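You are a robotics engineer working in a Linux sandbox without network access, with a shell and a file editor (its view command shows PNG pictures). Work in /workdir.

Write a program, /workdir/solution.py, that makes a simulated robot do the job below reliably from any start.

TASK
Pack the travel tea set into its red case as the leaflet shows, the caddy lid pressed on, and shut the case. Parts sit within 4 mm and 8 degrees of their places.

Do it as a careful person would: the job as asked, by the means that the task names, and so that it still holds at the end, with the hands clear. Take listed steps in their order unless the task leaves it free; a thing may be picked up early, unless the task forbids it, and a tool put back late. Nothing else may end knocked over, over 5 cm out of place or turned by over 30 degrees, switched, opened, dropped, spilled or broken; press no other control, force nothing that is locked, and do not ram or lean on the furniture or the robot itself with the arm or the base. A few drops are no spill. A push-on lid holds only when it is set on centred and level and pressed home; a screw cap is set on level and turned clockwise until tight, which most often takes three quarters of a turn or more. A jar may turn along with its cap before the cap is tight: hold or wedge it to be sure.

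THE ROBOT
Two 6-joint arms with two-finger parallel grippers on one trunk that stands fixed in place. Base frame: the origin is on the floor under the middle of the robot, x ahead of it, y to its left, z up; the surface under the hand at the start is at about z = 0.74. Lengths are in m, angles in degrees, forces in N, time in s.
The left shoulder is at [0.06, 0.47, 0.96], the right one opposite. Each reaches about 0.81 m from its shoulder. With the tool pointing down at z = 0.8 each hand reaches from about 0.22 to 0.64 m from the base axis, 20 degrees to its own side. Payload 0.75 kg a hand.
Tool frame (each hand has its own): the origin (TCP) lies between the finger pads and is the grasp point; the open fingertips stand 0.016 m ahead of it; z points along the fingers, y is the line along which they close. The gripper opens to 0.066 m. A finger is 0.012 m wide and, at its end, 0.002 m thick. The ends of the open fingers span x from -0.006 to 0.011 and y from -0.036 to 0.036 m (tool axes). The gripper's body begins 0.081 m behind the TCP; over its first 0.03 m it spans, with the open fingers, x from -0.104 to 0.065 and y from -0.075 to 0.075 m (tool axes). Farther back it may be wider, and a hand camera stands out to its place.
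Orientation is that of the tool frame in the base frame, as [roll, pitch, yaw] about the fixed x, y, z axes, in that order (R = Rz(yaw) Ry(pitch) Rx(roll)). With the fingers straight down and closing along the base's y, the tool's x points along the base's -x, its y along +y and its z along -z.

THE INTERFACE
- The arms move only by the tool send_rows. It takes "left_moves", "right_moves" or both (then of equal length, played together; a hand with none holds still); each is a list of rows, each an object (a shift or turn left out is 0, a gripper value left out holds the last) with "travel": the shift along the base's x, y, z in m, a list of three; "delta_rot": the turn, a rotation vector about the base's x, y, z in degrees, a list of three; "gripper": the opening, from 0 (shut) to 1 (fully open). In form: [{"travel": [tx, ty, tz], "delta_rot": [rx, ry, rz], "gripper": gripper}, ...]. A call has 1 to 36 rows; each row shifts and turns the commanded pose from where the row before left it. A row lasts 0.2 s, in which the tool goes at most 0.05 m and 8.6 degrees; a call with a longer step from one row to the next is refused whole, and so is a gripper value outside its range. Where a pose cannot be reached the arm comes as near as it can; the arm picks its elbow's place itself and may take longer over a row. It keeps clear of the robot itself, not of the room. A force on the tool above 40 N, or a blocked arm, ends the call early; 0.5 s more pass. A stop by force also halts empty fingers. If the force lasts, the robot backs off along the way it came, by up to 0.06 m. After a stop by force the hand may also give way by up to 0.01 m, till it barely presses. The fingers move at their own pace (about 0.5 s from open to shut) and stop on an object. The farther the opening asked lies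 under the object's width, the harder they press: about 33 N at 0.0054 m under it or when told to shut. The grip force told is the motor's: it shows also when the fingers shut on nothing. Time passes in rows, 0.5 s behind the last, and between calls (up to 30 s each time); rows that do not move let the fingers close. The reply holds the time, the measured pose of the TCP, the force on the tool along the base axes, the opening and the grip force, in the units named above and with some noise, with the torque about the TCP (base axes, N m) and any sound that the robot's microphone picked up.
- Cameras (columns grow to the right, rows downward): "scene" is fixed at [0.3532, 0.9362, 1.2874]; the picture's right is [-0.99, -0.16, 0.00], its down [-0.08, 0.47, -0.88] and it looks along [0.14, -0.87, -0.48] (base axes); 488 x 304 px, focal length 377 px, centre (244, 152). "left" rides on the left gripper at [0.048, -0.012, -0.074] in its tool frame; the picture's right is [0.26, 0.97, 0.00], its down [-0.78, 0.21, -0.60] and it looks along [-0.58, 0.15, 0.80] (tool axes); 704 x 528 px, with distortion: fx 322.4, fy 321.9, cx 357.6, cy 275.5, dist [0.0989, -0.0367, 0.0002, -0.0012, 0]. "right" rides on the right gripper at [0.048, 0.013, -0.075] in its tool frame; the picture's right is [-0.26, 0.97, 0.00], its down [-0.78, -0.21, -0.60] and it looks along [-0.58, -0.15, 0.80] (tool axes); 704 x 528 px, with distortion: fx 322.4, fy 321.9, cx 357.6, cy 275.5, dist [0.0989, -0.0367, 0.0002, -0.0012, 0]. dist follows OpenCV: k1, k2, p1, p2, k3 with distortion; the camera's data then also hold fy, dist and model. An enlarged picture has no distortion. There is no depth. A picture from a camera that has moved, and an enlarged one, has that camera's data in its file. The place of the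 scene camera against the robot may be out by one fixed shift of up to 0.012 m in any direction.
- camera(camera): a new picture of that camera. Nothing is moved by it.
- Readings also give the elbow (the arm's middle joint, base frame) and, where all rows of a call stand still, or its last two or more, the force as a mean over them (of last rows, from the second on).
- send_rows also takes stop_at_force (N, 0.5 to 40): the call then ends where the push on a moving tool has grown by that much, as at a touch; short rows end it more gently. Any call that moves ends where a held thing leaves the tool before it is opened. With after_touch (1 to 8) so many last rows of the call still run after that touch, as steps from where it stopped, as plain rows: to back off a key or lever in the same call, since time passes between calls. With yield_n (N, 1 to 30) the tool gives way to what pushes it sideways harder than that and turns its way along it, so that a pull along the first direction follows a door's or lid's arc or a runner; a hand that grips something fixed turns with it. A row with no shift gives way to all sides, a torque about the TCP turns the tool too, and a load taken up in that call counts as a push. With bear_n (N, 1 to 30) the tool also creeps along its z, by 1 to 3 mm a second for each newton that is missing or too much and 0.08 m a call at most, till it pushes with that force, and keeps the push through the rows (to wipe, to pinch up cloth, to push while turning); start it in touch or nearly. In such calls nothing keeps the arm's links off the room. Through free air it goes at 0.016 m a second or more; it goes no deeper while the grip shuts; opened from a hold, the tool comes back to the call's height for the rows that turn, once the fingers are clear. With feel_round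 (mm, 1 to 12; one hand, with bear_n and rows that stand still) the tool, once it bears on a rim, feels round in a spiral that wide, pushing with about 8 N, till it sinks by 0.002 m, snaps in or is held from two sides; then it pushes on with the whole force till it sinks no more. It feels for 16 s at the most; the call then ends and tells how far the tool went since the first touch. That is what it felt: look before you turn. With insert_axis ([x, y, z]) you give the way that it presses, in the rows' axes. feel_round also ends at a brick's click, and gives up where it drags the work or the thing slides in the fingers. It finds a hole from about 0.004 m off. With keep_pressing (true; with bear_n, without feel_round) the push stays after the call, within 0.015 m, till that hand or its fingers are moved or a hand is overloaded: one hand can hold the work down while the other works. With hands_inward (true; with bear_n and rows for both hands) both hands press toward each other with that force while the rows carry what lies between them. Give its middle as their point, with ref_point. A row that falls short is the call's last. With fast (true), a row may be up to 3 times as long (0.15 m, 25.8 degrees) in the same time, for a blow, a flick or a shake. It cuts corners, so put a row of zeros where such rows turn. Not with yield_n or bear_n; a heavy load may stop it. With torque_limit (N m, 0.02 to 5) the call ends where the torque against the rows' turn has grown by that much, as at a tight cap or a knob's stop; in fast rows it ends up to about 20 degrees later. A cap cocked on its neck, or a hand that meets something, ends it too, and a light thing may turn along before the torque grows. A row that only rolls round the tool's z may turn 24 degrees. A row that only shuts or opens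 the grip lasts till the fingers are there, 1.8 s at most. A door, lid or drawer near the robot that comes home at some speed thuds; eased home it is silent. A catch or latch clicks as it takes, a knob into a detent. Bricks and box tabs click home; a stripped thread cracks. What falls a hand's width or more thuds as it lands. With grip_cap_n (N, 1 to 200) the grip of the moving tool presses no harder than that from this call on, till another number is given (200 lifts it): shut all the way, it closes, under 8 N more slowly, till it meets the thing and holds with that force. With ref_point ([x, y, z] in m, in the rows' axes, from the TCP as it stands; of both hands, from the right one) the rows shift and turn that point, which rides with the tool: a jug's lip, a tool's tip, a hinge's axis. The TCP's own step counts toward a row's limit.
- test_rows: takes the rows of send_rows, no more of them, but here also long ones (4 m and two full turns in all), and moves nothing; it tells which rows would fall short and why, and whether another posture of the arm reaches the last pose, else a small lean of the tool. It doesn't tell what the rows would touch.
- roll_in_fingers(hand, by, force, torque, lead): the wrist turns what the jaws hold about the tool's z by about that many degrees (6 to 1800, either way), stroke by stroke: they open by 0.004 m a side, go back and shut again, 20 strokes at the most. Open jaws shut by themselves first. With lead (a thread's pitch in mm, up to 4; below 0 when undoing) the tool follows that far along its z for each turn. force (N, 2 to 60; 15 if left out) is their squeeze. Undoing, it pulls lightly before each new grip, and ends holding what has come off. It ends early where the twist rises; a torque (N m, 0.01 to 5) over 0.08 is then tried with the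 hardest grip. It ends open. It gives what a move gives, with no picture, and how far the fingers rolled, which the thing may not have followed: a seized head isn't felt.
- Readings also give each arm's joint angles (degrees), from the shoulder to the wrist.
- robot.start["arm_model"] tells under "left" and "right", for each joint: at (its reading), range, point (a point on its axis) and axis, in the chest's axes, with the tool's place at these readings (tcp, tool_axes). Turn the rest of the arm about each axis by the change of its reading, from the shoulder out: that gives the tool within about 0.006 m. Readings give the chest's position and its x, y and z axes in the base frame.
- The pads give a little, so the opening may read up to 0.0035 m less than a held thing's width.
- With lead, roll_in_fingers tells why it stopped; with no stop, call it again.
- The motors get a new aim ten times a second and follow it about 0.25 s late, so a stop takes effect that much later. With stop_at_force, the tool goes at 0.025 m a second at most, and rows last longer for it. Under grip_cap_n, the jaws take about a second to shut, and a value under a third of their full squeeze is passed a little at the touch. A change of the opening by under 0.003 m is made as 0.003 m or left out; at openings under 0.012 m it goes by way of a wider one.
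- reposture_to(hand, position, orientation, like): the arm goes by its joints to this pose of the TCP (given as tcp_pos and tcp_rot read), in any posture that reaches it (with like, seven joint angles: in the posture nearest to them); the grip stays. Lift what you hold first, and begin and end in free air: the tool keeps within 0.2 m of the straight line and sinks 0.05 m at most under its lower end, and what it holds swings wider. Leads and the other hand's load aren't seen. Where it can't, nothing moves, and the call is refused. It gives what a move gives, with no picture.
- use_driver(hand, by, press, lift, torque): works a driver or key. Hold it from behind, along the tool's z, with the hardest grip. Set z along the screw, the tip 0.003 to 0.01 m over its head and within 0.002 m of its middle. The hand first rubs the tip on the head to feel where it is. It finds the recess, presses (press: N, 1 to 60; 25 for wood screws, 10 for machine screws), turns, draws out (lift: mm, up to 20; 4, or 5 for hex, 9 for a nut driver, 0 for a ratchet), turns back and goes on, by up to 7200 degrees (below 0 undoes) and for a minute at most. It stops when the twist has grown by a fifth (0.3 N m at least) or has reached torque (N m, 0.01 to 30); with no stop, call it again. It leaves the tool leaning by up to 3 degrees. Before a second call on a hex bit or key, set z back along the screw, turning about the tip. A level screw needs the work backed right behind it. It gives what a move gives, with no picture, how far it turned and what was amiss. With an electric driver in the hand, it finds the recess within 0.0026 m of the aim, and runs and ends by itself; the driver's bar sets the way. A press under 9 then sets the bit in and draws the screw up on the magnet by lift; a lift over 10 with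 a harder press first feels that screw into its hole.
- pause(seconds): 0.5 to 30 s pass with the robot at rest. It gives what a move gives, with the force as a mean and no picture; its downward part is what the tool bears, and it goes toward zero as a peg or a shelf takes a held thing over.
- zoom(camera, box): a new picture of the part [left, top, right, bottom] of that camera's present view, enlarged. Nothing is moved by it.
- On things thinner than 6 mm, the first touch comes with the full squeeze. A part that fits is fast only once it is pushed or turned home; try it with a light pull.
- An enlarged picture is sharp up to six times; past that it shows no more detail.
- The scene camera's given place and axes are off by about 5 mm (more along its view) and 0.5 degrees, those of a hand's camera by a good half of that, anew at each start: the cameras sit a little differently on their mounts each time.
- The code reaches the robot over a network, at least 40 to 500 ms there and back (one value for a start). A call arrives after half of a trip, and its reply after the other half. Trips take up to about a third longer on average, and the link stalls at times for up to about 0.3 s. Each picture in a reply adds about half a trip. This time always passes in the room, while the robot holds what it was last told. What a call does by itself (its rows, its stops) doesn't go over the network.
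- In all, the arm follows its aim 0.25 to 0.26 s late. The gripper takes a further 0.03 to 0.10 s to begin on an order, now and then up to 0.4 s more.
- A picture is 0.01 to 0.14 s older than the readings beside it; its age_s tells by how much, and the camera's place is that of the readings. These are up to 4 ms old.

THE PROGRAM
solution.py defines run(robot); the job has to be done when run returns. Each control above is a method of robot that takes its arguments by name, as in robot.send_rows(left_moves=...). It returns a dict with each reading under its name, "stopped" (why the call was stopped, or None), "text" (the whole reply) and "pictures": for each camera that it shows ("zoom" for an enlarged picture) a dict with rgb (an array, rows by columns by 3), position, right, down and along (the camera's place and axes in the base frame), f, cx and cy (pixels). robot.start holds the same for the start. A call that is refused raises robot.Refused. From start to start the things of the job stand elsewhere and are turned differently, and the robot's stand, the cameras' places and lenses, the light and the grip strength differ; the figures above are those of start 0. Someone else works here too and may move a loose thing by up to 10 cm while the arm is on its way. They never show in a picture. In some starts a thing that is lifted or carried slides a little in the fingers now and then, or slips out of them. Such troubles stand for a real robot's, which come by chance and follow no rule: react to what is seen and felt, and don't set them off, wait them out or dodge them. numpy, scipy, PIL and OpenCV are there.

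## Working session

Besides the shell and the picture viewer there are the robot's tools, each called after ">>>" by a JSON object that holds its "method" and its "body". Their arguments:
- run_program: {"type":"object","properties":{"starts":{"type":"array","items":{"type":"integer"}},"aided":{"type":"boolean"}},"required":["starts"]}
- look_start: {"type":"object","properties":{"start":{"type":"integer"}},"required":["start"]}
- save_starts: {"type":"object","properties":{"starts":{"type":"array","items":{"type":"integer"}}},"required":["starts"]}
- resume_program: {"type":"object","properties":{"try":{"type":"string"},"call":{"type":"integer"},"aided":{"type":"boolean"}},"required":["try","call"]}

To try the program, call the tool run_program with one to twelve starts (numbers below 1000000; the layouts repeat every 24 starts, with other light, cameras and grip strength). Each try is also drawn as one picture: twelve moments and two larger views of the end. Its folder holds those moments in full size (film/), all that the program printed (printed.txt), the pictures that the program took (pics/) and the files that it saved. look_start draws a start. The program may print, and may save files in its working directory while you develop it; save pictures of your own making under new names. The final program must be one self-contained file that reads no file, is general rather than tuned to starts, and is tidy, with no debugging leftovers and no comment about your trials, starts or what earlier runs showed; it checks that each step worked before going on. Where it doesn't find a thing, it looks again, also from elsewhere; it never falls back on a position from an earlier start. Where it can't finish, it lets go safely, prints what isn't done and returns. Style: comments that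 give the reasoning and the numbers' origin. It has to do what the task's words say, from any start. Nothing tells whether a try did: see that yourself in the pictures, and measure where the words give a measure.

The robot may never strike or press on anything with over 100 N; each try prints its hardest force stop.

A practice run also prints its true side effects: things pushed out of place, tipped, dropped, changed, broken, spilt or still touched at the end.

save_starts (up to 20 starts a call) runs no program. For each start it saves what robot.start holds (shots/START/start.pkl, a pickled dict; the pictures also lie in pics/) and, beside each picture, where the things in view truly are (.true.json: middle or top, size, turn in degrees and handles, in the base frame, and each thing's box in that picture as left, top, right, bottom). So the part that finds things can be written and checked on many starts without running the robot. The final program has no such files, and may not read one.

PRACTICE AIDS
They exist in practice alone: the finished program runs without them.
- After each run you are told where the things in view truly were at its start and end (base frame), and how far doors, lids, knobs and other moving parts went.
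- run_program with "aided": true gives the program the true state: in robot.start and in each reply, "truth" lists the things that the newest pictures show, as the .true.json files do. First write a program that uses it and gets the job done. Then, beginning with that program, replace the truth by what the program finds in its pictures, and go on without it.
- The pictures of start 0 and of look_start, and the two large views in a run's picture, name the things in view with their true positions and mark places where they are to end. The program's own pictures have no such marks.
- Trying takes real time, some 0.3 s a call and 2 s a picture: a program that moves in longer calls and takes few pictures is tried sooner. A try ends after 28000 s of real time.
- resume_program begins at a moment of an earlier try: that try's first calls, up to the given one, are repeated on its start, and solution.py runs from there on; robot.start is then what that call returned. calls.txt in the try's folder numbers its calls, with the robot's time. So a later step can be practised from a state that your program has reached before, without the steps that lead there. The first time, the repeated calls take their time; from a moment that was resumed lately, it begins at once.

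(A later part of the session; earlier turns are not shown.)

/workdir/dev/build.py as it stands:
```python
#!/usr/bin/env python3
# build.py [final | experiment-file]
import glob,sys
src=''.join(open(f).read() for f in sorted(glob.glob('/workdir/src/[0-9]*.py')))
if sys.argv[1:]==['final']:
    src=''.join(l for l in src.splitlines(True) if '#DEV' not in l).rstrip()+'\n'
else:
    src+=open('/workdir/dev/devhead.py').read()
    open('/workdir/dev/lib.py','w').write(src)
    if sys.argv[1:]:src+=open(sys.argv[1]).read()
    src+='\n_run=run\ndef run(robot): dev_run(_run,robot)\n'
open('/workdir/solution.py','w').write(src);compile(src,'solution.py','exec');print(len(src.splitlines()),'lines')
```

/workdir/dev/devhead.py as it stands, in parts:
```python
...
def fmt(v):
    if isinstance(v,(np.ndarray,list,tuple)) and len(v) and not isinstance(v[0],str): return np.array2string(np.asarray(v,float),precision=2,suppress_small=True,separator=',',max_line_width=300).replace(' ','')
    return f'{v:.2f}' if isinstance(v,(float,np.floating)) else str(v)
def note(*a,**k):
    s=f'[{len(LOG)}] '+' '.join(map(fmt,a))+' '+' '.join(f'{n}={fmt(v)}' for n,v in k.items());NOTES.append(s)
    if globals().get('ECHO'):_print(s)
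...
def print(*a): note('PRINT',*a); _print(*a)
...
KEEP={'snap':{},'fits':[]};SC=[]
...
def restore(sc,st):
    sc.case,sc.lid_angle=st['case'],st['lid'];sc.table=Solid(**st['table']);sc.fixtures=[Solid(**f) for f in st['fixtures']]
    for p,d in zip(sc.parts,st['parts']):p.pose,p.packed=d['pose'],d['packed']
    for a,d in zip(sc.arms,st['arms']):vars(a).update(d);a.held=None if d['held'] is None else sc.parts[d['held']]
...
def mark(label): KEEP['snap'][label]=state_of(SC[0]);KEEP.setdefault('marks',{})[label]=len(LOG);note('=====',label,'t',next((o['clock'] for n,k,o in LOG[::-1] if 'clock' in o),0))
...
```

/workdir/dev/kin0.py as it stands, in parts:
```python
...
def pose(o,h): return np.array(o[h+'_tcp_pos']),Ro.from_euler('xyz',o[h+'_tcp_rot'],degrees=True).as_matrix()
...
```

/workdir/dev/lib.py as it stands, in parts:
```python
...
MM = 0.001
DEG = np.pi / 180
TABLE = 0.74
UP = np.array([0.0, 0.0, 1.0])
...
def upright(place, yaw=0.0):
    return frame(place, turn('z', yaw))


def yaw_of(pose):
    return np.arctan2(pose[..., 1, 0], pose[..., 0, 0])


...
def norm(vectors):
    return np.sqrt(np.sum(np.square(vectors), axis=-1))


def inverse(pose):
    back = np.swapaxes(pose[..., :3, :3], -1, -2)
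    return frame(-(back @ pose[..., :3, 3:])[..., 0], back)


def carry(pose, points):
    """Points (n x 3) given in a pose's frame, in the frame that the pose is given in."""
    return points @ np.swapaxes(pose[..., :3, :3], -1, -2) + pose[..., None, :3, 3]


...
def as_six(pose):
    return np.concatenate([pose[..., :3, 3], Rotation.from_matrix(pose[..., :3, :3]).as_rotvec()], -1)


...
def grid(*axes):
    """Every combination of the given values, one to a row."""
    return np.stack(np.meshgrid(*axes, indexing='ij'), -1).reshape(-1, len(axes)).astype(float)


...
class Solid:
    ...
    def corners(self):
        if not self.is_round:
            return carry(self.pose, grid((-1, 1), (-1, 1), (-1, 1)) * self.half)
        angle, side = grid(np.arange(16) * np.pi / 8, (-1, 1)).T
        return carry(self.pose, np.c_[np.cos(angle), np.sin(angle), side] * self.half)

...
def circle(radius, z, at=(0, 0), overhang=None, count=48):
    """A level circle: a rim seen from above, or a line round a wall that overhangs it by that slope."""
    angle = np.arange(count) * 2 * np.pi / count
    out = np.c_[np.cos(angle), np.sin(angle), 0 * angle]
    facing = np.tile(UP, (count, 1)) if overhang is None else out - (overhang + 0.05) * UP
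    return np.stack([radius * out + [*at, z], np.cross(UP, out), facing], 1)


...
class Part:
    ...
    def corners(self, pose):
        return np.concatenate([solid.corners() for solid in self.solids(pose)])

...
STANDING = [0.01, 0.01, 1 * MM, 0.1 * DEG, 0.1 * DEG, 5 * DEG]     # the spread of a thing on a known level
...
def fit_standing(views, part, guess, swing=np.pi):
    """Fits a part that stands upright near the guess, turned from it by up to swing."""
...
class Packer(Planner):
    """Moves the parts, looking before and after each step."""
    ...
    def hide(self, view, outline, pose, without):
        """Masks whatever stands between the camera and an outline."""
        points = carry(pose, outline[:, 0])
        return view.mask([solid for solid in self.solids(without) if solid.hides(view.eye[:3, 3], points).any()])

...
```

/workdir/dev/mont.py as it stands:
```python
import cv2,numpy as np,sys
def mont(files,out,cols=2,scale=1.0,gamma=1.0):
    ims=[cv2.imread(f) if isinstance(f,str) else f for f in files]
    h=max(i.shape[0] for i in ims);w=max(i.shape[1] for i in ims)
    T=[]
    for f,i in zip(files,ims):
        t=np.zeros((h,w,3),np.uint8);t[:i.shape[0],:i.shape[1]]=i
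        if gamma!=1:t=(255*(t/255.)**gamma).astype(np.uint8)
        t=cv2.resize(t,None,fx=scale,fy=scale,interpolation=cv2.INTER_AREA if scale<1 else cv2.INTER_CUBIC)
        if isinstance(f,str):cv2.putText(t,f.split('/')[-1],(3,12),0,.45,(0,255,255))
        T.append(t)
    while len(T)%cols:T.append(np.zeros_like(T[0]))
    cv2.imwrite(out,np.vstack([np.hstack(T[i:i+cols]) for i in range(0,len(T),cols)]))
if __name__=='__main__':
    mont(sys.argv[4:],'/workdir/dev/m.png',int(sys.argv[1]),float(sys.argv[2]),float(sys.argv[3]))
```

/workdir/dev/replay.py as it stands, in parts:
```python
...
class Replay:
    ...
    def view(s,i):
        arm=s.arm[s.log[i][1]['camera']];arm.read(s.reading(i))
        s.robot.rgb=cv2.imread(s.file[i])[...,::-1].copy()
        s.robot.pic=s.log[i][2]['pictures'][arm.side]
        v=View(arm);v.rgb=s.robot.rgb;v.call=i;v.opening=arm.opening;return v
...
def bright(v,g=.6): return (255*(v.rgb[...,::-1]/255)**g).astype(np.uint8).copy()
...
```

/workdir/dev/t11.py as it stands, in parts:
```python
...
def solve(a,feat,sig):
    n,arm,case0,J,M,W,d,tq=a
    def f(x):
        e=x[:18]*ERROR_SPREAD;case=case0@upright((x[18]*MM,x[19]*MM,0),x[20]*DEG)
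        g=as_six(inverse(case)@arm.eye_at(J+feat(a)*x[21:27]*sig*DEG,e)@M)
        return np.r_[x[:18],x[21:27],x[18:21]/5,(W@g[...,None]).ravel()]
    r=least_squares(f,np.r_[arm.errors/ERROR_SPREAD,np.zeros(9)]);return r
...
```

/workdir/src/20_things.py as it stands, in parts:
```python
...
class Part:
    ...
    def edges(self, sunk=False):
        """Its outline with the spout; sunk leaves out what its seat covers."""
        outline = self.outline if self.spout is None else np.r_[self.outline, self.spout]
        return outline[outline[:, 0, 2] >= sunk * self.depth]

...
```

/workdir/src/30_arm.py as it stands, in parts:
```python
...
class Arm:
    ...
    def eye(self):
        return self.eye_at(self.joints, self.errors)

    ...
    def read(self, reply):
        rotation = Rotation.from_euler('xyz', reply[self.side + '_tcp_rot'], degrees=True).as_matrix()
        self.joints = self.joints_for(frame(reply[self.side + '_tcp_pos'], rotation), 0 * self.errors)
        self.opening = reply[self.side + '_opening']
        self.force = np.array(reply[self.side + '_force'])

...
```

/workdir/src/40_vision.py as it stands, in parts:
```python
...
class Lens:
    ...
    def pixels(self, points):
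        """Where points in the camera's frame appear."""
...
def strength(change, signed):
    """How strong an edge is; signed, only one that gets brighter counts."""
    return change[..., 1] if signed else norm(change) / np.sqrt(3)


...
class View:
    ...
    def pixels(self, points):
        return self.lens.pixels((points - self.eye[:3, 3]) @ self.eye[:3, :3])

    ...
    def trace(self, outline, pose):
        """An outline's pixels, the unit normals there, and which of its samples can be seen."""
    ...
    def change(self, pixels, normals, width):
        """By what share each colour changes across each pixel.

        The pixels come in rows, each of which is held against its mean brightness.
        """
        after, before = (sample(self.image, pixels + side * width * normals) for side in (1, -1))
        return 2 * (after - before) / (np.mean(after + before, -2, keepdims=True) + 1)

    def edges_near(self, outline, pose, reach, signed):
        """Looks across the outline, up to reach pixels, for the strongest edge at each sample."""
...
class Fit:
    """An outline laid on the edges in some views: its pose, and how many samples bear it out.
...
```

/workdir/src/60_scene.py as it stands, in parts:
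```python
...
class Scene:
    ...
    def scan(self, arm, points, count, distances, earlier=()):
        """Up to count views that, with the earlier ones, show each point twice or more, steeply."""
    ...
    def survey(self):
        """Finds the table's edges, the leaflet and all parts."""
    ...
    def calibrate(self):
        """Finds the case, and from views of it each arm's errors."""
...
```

View /workdir/dev/m1.png

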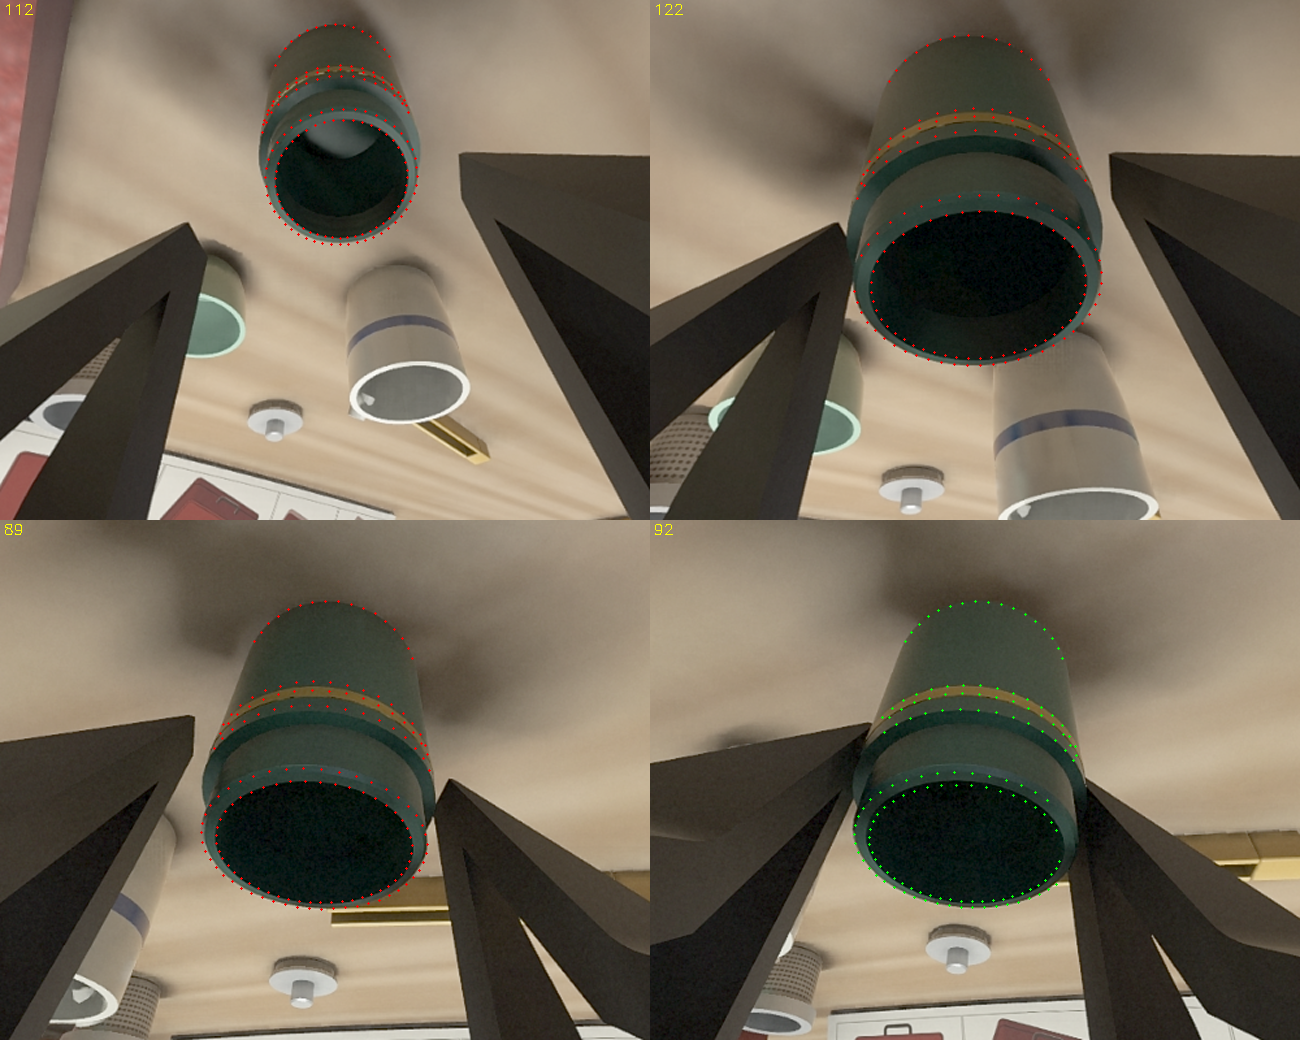

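View /workdir/dev/m.png

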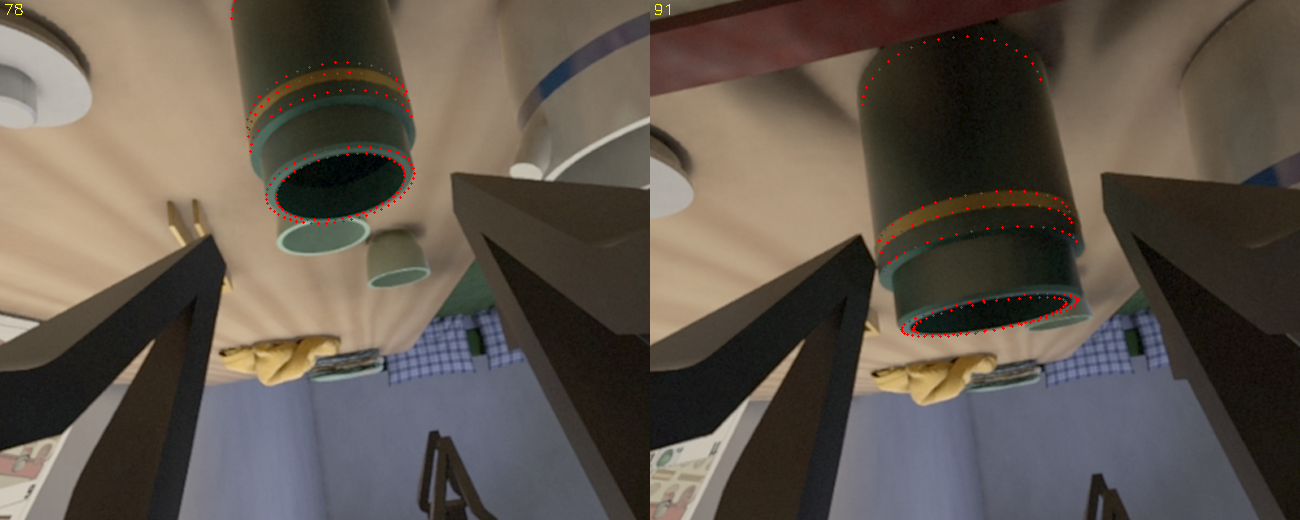

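```bash
cd /workdir && cat > dev/x9.py <<'E'
def run(robot):
    sc=Packer(robot);sc.calibrate();mark('calibrated');sc.survey();mark('surveyed')
    KEEP['close']={}
    for part in sc.parts[:11]:
        arm=min(sc.arms,key=lambda a:norm((a.shoulder-part.pose[:3,3])[:2]))
        vs=sc.scan(arm,part.corners(part.pose)*0.3+0.7*(part.pose[:3,3]+part.height/2*UP),5,(0.11,0.16))
        KEEP['close'][part.name]=[v.call for v in vs];note(part.name,len(vs))
    mark('end')
E
python3 dev/build.py dev/x9.py
```

```text
1636 lines
```

>>> {"method": "run_program", "body": {"starts": [7,10], "aided": true}}

```text
start 7: the program ran to its end; ended at 339 s after 186 calls; force stops 0; side effects: none; picture: runs/018_start7/film.png
truly, at the start (base frame, m): tea case middle [0.476, -0.021, 0.756], turned -95.0 degrees; clay teapot middle [0.369, -0.31, 0.769], turned 157.0 degrees; infuser basket middle [0.444, 0.328, 0.762], turned 101.0 degrees; teapot lid middle [0.428, -0.547, 0.752], turned 20.0 degrees; porcelain jug middle [0.403, 0.214, 0.774], turned -110.0 degrees; brass strainer middle [0.578, -0.436, 0.752], turned -165.0 degrees; small tea caddy middle [0.305, 0.113, 0.77], turned 75.0 degrees; caddy stopper middle [0.519, 0.387, 0.75], turned 104.0 degrees; small tea cup middle [0.533, 0.198, 0.758], turned -10.0 degrees; small tea cup middle [0.326, 0.443, 0.758], turned 175.0 degrees; small tea cup middle [0.618, -0.234, 0.758], turned 98.0 degrees; small tea cup middle [0.526, -0.279, 0.758], turned 73.0 degrees; bamboo tongs middle [0.626, 0.309, 0.748], turned -139.0 degrees; bamboo scoop middle [0.372, -0.419, 0.748], turned -92.0 degrees; caddy lid middle [0.721, -0.285, 0.756], turned -178.0 degrees; tea case lid middle [0.669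, -0.037, 0.874], turned to 102.0 degrees (shut 0.0, open 102.0)
truly, at the end (base frame, m): tea case middle [0.476, -0.021, 0.756], turned -95.0 degrees; clay teapot middle [0.369, -0.31, 0.769], turned 157.0 degrees; infuser basket middle [0.444, 0.328, 0.762], turned 101.0 degrees; teapot lid middle [0.428, -0.547, 0.752], turned 20.0 degrees; porcelain jug middle [0.403, 0.214, 0.774], turned -110.0 degrees; brass strainer middle [0.578, -0.436, 0.752], turned -165.0 degrees; small tea caddy middle [0.305, 0.113, 0.77], turned 75.0 degrees; caddy stopper middle [0.519, 0.387, 0.75], turned 104.0 degrees; small tea cup middle [0.533, 0.198, 0.758], turned -10.0 degrees; small tea cup middle [0.326, 0.443, 0.758], turned 175.0 degrees; small tea cup middle [0.618, -0.234, 0.758], turned 98.0 degrees; small tea cup middle [0.526, -0.279, 0.758], turned 73.0 degrees; bamboo tongs middle [0.626, 0.309, 0.748], turned -139.0 degrees; bamboo scoop middle [0.314, -0.389, 0.748], turned -85.0 degrees; caddy lid middle [0.721, -0.285, 0.756], turned -178.0 degrees; leaflet middle [0.814, 0.308, 0.873], turned -88.0 degrees
truly, parts that move: tea case lid turns from 0 (shut) to 102 (open) degrees: 102 at the start, 102 to 102 on the way, 102 at the end

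start 10: the program ran to its end; ended at 358 s after 186 calls; force stops 0; side effects: none; picture: runs/018_start10/film.png
truly, at the start (base frame, m): tea case middle [0.46, -0.11, 0.756], turned -90.0 degrees; clay teapot middle [0.334, -0.614, 0.769], turned 100.0 degrees; infuser basket middle [0.476, 0.128, 0.762], turned -157.0 degrees; teapot lid middle [0.342, -0.36, 0.752], turned 107.0 degrees; porcelain jug middle [0.359, 0.3, 0.774], turned 6.0 degrees; brass strainer middle [0.674, -0.421, 0.752], turned -5.0 degrees; small tea caddy middle [0.383, 0.114, 0.77], turned -179.0 degrees; caddy stopper middle [0.42, 0.21, 0.75], turned 178.0 degrees; small tea cup middle [0.62, 0.103, 0.758], turned -116.0 degrees; small tea cup middle [0.492, 0.304, 0.758], turned -101.0 degrees; small tea cup middle [0.471, -0.346, 0.758], turned -72.0 degrees; small tea cup middle [0.361, -0.497, 0.758], turned -67.0 degrees; bamboo tongs middle [0.635, 0.297, 0.748], turned 117.0 degrees; bamboo scoop middle [0.449, -0.522, 0.748], turned -50.0 degrees; caddy lid middle [0.562, -0.463, 0.756], turned 53.0 degrees; tea case lid middle [0.653, -0.11, 0.874], turned to 102.0 degrees (shut 0.0, open 102.0)
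truly, at the end (base frame, m): tea case middle [0.46, -0.11, 0.756], turned -90.0 degrees; clay teapot middle [0.334, -0.614, 0.769], turned 100.0 degrees; infuser basket middle [0.553, 0.127, 0.762], turned -154.0 degrees; teapot lid middle [0.342, -0.36, 0.752], turned 107.0 degrees; porcelain jug middle [0.359, 0.3, 0.774], turned 6.0 degrees; brass strainer middle [0.674, -0.421, 0.752], turned -5.0 degrees; small tea caddy middle [0.383, 0.114, 0.77], turned -179.0 degrees; caddy stopper middle [0.42, 0.21, 0.75], turned 178.0 degrees; small tea cup middle [0.62, 0.103, 0.758], turned -116.0 degrees; small tea cup middle [0.492, 0.304, 0.758], turned -101.0 degrees; small tea cup middle [0.471, -0.346, 0.758], turned -72.0 degrees; small tea cup middle [0.361, -0.497, 0.758], turned -67.0 degrees; bamboo tongs middle [0.635, 0.297, 0.748], turned 117.0 degrees; bamboo scoop middle [0.449, -0.522, 0.748], turned -50.0 degrees; caddy lid middle [0.562, -0.463, 0.756], turned 53.0 degrees; tea case lid middle [0.653, -0.11, 0.874], turned to 102.0 degrees (shut 0.0, open 102.0)
truly, parts that move: tea case lid turns from 0 (shut) to 102 (open) degrees: 102 at the start, 102 to 102 on the way, 102 at the end
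```

```bash
cd /workdir/dev && cat > t40.py <<'E'
# refine circles from close views
from replay import *
import sys
data=[]
for run in('018_start7','018_start10'):
    R=Replay(run);restore(R.scene,R.keep['snap']['surveyed']);sc=R.scene
    for part in sc.parts[2:11]:
        vs=[R.view(c) for c in R.keep['close'][part.name]]
        for v in vs:Packer.hide(sc,v,part.outline,part.pose,[part])
        f=Fit(vs,part.edges(),part.pose,STANDING,(4,3,2))
        if f.share>.3:data.append((part.name,vs,f.pose))
        print(run,part.name,len(vs),fmt(f.share),fmt(as_six(inverse(part.pose)@f.pose)[:3]/MM),fmt(f.pose[2,3]/MM-740),[round(Fit([v],part.edges(),f.pose,STANDING).share,2) for v in vs])
import ast,re
src=open('../src/20_things.py').read()
C={'teapot':[(27.5, 56), (23.5, 56), (25, 0, 0.25)],'basket':[(27, 45), (20.4, 45), (27, 34, 0), (20, 0, 0.25)],'teapot lid':[(26, 9), (8.5, 23), (26, 7, 0)],
'jug':[(28, 66), (25.3, 66), (28, 47, 0), (28, 40, 0), (25.5, 0, 0.1)],'strainer':[(29, 24), (26, 24), (29, 12, 0)],'caddy':[(22.2, 60), (19.4, 60), (25, 46, 0), (25, 41, 0), (25, 38, 0), (25, 0, 0)],
'stopper':[(21.6, 7), (7, 20.5), (21.6, 5, 0)],'caddy lid':[(25, 31), (16, 32), (13, 32), (25, 0, 0)],'cup 1':[(25, 36), (22.6, 36), (17, 0, 0.4)]}
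ims=[]
for name in C:
    rs=np.arange(2,33,.2);zs=np.arange(-3,70,.2)
    G=grid(rs,zs)*MM;tot=np.zeros(len(G));n=0
    for nm,vs,pose in data:
        if nm!=name:continue
        for v in vs:
            p=Fit([v],np.concatenate([circle(e[0]*MM,e[1]*MM,(0,0),*e[2:]) for e in C[name]]),pose,[.3*MM]*3+[.1*DEG]*3).pose
            e=carry(inverse(p),v.eye[None,:3,3])[0];a0=np.arctan2(e[1],e[0])
            for a in a0+np.linspace(-70,70,29)*DEG:
                P=np.c_[G[:,0]*np.cos(a),G[:,0]*np.sin(a),G[:,1]]
                o=np.stack([P,np.tile([-np.sin(a),np.cos(a),0],(len(P),1)),np.tile(UP,(len(P),1))],1)
                px,nr,seen=v.trace(o,p)
                s=strength(v.change(px[:,None],nr[:,None],1.),False)[:,0];tot+=seen*s/(s+.12);n+=1
    im=(tot/n).reshape(len(rs),len(zs)).T[::-1];im=np.clip(im/im.max(),0,1)**2*255
    im=cv2.cvtColor(cv2.resize(im.astype(np.uint8),None,fx=2,fy=2),cv2.COLOR_GRAY2BGR)
    for e in C[name]:cv2.circle(im,(int((e[0]-2)*10+1),int((zs[-1]-e[1])*10+1)),2,(0,0,255),-1)
    for z in range(0,70,10):cv2.putText(im,'_%d'%z,(0,int((zs[-1]-z)*10)),0,.35,(0,255,255))
    for r in range(10,33,10):cv2.putText(im,'|%d'%r,(int((r-2)*10),725),0,.35,(0,255,255))
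    cv2.putText(im,name,(60,14),0,.5,(0,255,255));ims.append(im)
from mont import mont
mont(ims,'m.png',5)
E
python3 t40.py
```

```text
018_start7 teapot 5 0.32 [-0.76,-0.67,1.07] 0.10 [0.68, 0.6, 0.74, 0.71, 0.72]
018_start7 basket 5 0.86 [-0.17,0.29,-0.51] -0.33 [1.0, 0.93, 0.84, 0.76, 0.91]
018_start7 teapot lid 5 0.76 [-0.84,0.05,-1.37] 0.01 [0.88, 0.76, 0.87, 0.86, 0.85]
018_start7 jug 5 0.69 [-0.26,-0.24,-0.64] -0.58 [0.77, 0.68, 0.75, 0.66, 0.76]
018_start7 strainer 5 0.89 [-0.94,0.36,0.69] -0.40 [0.89, 0.93, 1.0, 0.86, 0.89]
018_start7 caddy 5 0.60 [-0.48,1.01,-0.67] -0.52 [0.78, 0.62, 0.61, 0.5, 0.69]
018_start7 stopper 5 0.68 [-0.43,0.34,-1.2] 1.66 [0.9, 0.68, 0.63, 0.6, 0.7]
018_start7 caddy lid 5 0.83 [-1.16,0.09,-0.69] -0.29 [0.92, 0.98, 0.97, 0.92, 0.93]
018_start7 cup 1 5 0.91 [0.6,0.23,1.09] -0.15 [0.98, 0.98, 0.95, 0.93, 1.0]
018_start10 teapot 5 0.57 [0.28,-0.13,0.08] 1.12 [0.68, 0.64, 0.63, 0.8, 0.64]
018_start10 basket 5 0.04 [0.06,0.06,-0.3] 0.35 [0.07, 0.04, 0.07, 0.05, 0.02]
018_start10 teapot lid 5 0.80 [-0.1,-0.2,-1.31] 0.03 [0.82, 0.96, 0.82, 0.89, 0.88]
018_start10 jug 5 0.63 [0.18,0.31,-0.05] -0.41 [0.81, 0.84, 0.69, 0.73, 0.77]
018_start10 strainer 5 0.27 [-0.38,-0.25,-0.06] -0.50 [0.28, 0.21, 0.32, 0.33, 0.26]
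018_start10 caddy 5 0.60 [-0.12,-0.04,-0.6] -0.29 [0.84, 0.61, 0.53, 0.6, 0.56]
018_start10 stopper 5 0.64 [-0.39,0.57,-0.09] 2.26 [0.89, 0.55, 0.69, 0.66, 0.62]
018_start10 caddy lid 5 0.90 [-0.42,0.22,0.04] 0.20 [0.89, 0.98, 0.97, 0.99, 0.9]
018_start10 cup 1 5 0.94 [0.27,-0.13,0.93] -0.14 [0.82, 0.98, 1.0, 0.96, 0.99]
```

View /workdir/dev/m.png

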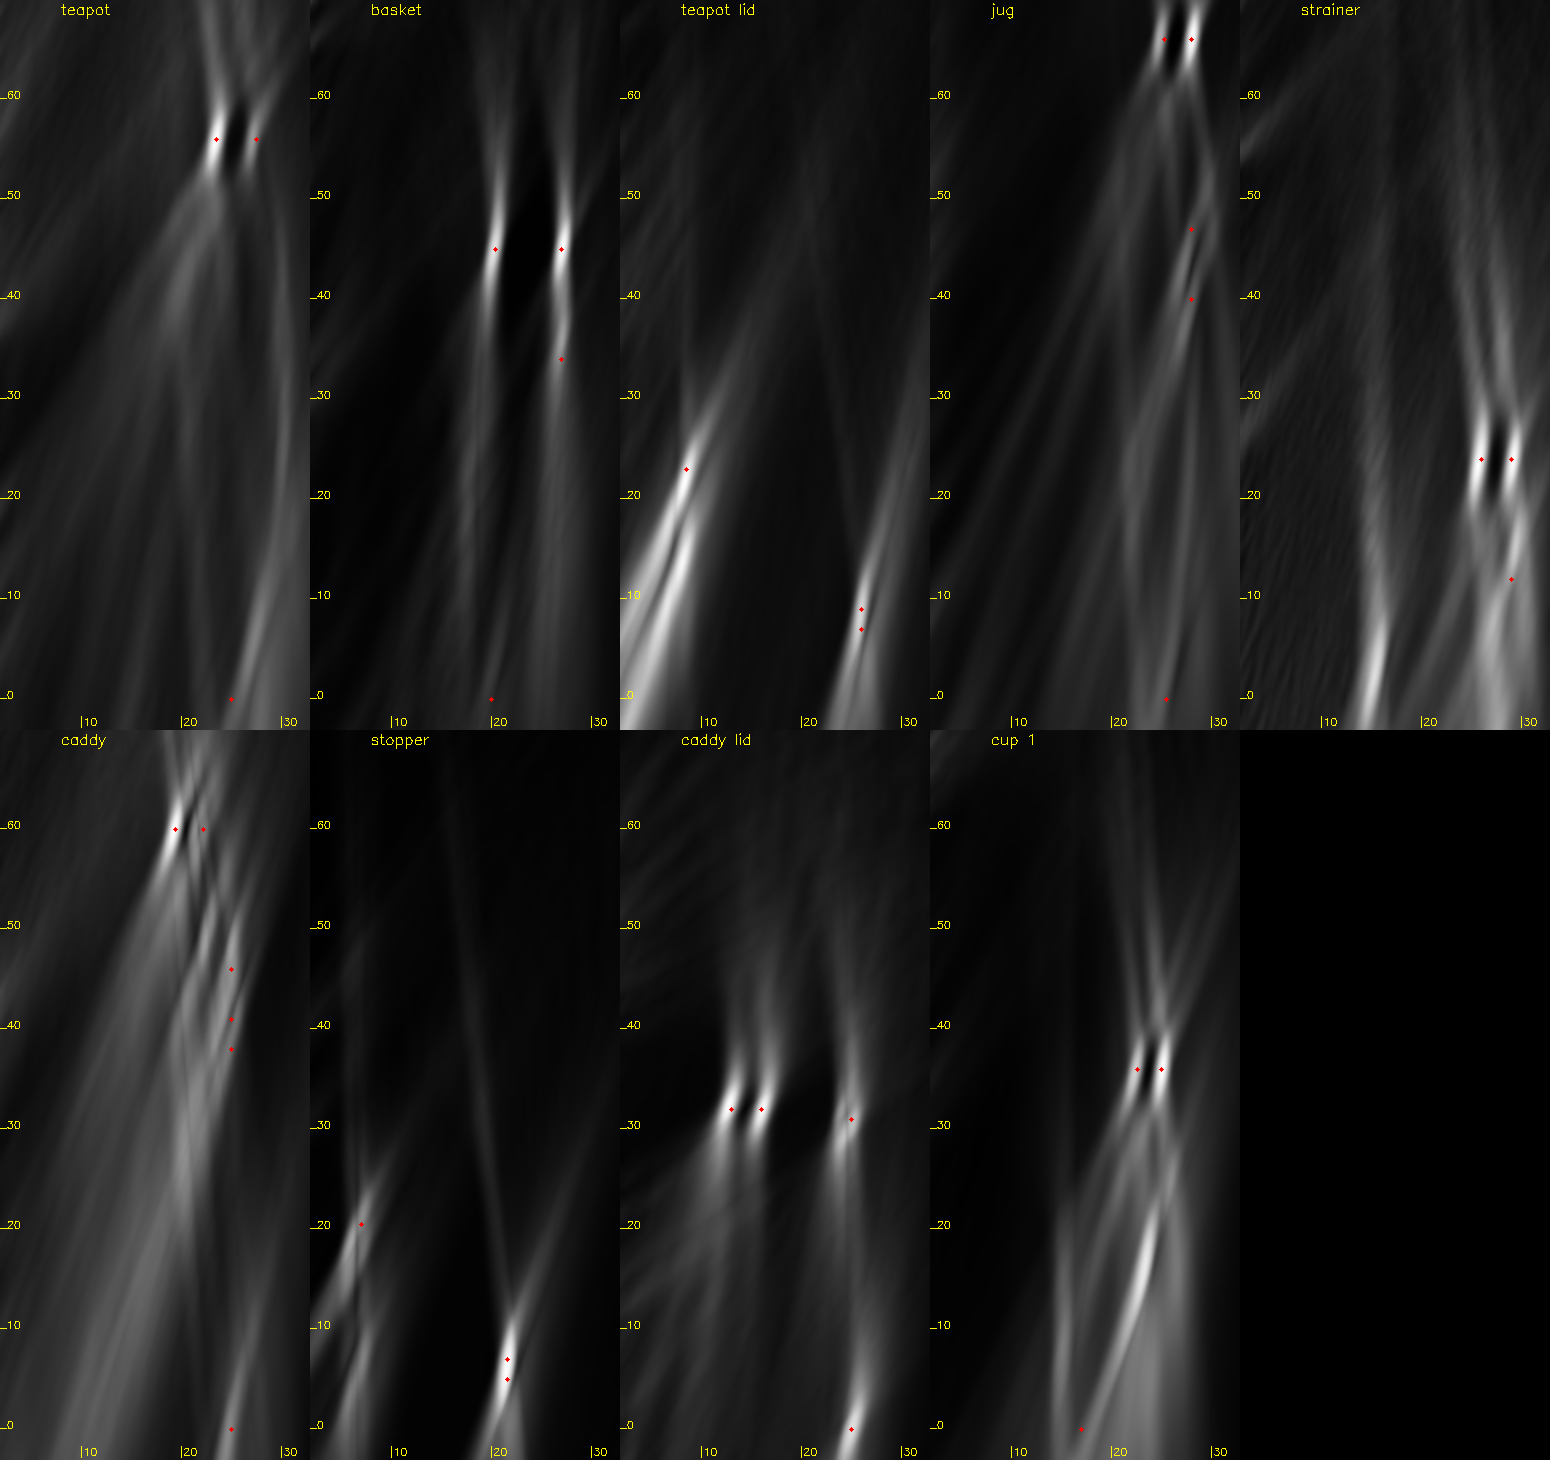

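```bash
cd /workdir/dev && cat > t41.py <<'E'
from replay import *
import sys
from mont import mont
C={'teapot':[(27, 56), (23.4, 56), (25, 0, 0.25)],'basket':[(27, 45), (20.4, 45), (27, 34, 0), (20, 0, 0.25)],'teapot lid':[(26, 9), (8.5, 23), (26, 7, 0)],
'jug':[(28, 66), (25.3, 66), (28.2, 46, 0), (28.2, 41, 0), (25.5, 0, 0.1)],'strainer':[(29, 24), (26, 24), (29, 12, 0)],'caddy':[(21.5, 60), (19.4, 60), (25, 46, 0), (25.2, 41.5, 0), (25.2, 39, 0), (25, 0, 0)],
'stopper':[(21.6, 9), (7, 21), (21.6, 7, 0)],'caddy lid':[(25, 31), (16, 32), (13, 32), (25, 0, 0)],'cup 1':[(25, 36), (22.6, 36), (17, 0, 0.4)]}
def ol(c):return [circle(e[0]*MM,e[1]*MM,(0,0),*e[2:]) for e in c]
data=[]
for run in('018_start7','018_start10'):
    R=Replay(run);restore(R.scene,R.keep['snap']['surveyed']);sc=R.scene
    for part in sc.parts[2:11]:
        if (run,part.name)==('018_start10','basket'):continue
        vs=[R.view(c) for c in R.keep['close'][part.name]]
        for v in vs:Packer.hide(sc,v,part.outline,part.pose,[part])
        part.outline=np.concatenate(ol(C[part.name]))
        f=fit_standing(vs,part,upright((*part.pose[:2,3],TABLE),yaw_of(part.pose)),.2)
        data.append([part.name,vs,f.pose]);print(run,part.name,fmt(f.share),fmt((f.pose-part.pose)[:3,3]/MM))
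ims=[]
for name,c in C.items():
    c=[list(e) for e in c];c0=np.array([e[:2] for e in c],float)
    for it in range(6):
        A=[[] for _ in c];sh=[];zz=[]
        for d in data:
            if d[0]!=name:continue
            O=np.concatenate(ol(c));d[2]=Fit(d[1],O,upright((*d[2][:2,3],TABLE)),[.01,.01,.1*MM,.01*DEG,.01*DEG,.01*DEG],(3,2)).pose
            for v in d[1]:
                f=Fit([v],O,d[2],[.15*MM]*3+[.01*DEG]*3,(3,2));sh.append(f.share)
                for k,e in enumerate(c):
                    at,nr,found,seen=v.edges_near(ol([e])[0],f.pose,2.5,False)
                    g=[np.sum((v.pixels(carry(f.pose,ol([[e[0]+a,e[1]+b]+e[2:]])[0][found,0]))-at[found])*nr[found],-1) for a,b in((0,0),(.1,0),(0,.1))]
                    A[k].append((np.c_[g[0],(g[1]-g[0])*10,(g[2]-g[0])*10],seen.sum()))
        out=[]
        for k,e in enumerate(c):
            a=np.concatenate([x[0] for x in A[k]]);w=1/(1+(a[:,0]/.6)**2);J=a[:,1:]
            dx=-np.linalg.solve((J.T*w)@J+np.eye(2)*3,(J.T*w)@a[:,0]+3*(e[:2]-c0[k]));e[0]+=dx[0];e[1]+=dx[1]
            out.append('(%.2f,%.1f|%.2f)'%(e[0],e[1],np.sum(abs(a[:,0])<.9)/sum(x[1] for x in A[k])))
    print(name,*out,fmt(np.mean(sh)))
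    for d in data:
        if d[0]==name and name in sys.argv[1:]:
            for v in sorted(d[1],key=lambda v:(v.eye[2,3]-TABLE)/norm(v.eye[:3,3]-d[2][:3,3]))[:2]:
                p=v.pixels(d[2][:3,3]+c[0][1]*MM/2*UP);s=3
                im=cv2.warpAffine(bright(v),np.float32([[s,0,190-s*p[0]],[0,s,190-s*p[1]]]),(380,380),flags=cv2.INTER_CUBIC)
                O=np.concatenate(ol(c));px,_,seen=v.trace(O,d[2])
                for q in (px[seen]-p)*s+190:cv2.circle(im,tuple(np.int32(np.round(q))),1,(0,0,255),-1)
                ims.append(im)
mont(ims,'m.png',4)
E
python3 t41.py stopper 'teapot lid'
```

```text
018_start7 teapot 0.75 [1.61,0.73,2.82]
018_start7 basket 0.86 [-0.16,0.29,-0.51]
018_start7 teapot lid 0.76 [-0.85,0.02,-1.39]
018_start7 jug 0.68 [-0.11,0.29,-0.59]
018_start7 strainer 0.89 [-0.97,0.3,0.71]
018_start7 caddy 0.72 [-0.53,1.05,-0.5]
018_start7 stopper 0.72 [-0.41,0.33,-3.36]
018_start7 caddy lid 0.82 [-1.16,0.1,-0.69]
018_start7 cup 1 0.91 [0.6,0.25,1.1]
018_start10 teapot 0.75 [0.1,0.28,0.44]
018_start10 teapot lid 0.79 [-0.12,-0.18,-1.34]
018_start10 jug 0.62 [0.16,0.45,-0.01]
018_start10 strainer 0.87 [2.55,1.,0.21]
018_start10 caddy 0.74 [-0.1,-0.04,-0.46]
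018_start10 stopper 0.68 [-0.43,0.47,-2.39]
018_start10 caddy lid 0.91 [-0.41,0.21,0.03]
018_start10 cup 1 0.95 [0.27,-0.11,0.95]
teapot (27.09,56.7|0.91) (23.54,56.6|0.99) (25.28,-0.1|0.79) 0.95
basket (27.04,44.9|1.00) (20.38,44.8|0.98) (26.33,34.0|0.57) (20.19,-0.1|0.21) 0.93
teapot lid (26.00,9.2|0.95) (8.48,22.4|0.89) (25.70,7.8|0.96) 0.93
jug (28.03,65.9|1.00) (24.91,65.9|0.97) (27.83,45.5|0.77) (28.32,40.5|0.70) (24.85,0.4|0.71) 0.93
strainer (29.09,23.8|0.95) (25.92,23.8|0.98) (28.78,12.9|0.71) 0.94
caddy (21.46,60.0|0.74) (19.38,59.8|0.99) (24.85,46.0|0.39) (25.40,40.9|0.72) (24.93,39.3|0.66) (24.93,0.3|0.85) 0.82
stopper (21.45,8.9|0.99) (6.93,20.3|0.58) (21.24,7.9|0.97) 0.82
caddy lid (25.23,30.7|0.88) (16.08,32.2|1.00) (12.85,32.2|1.00) (25.21,-0.1|0.97) 0.96
cup 1 (25.01,36.0|0.99) (22.47,35.9|0.93) (17.00,0.0|nan) 0.96/workdir/dev/t41.py:36: RuntimeWarning: invalid value encountered in scalar divide
  out.append('(%.2f,%.1f|%.2f)'%(e[0],e[1],np.sum(abs(a[:,0])<.9)/sum(x[1] for x in A[k])))
```

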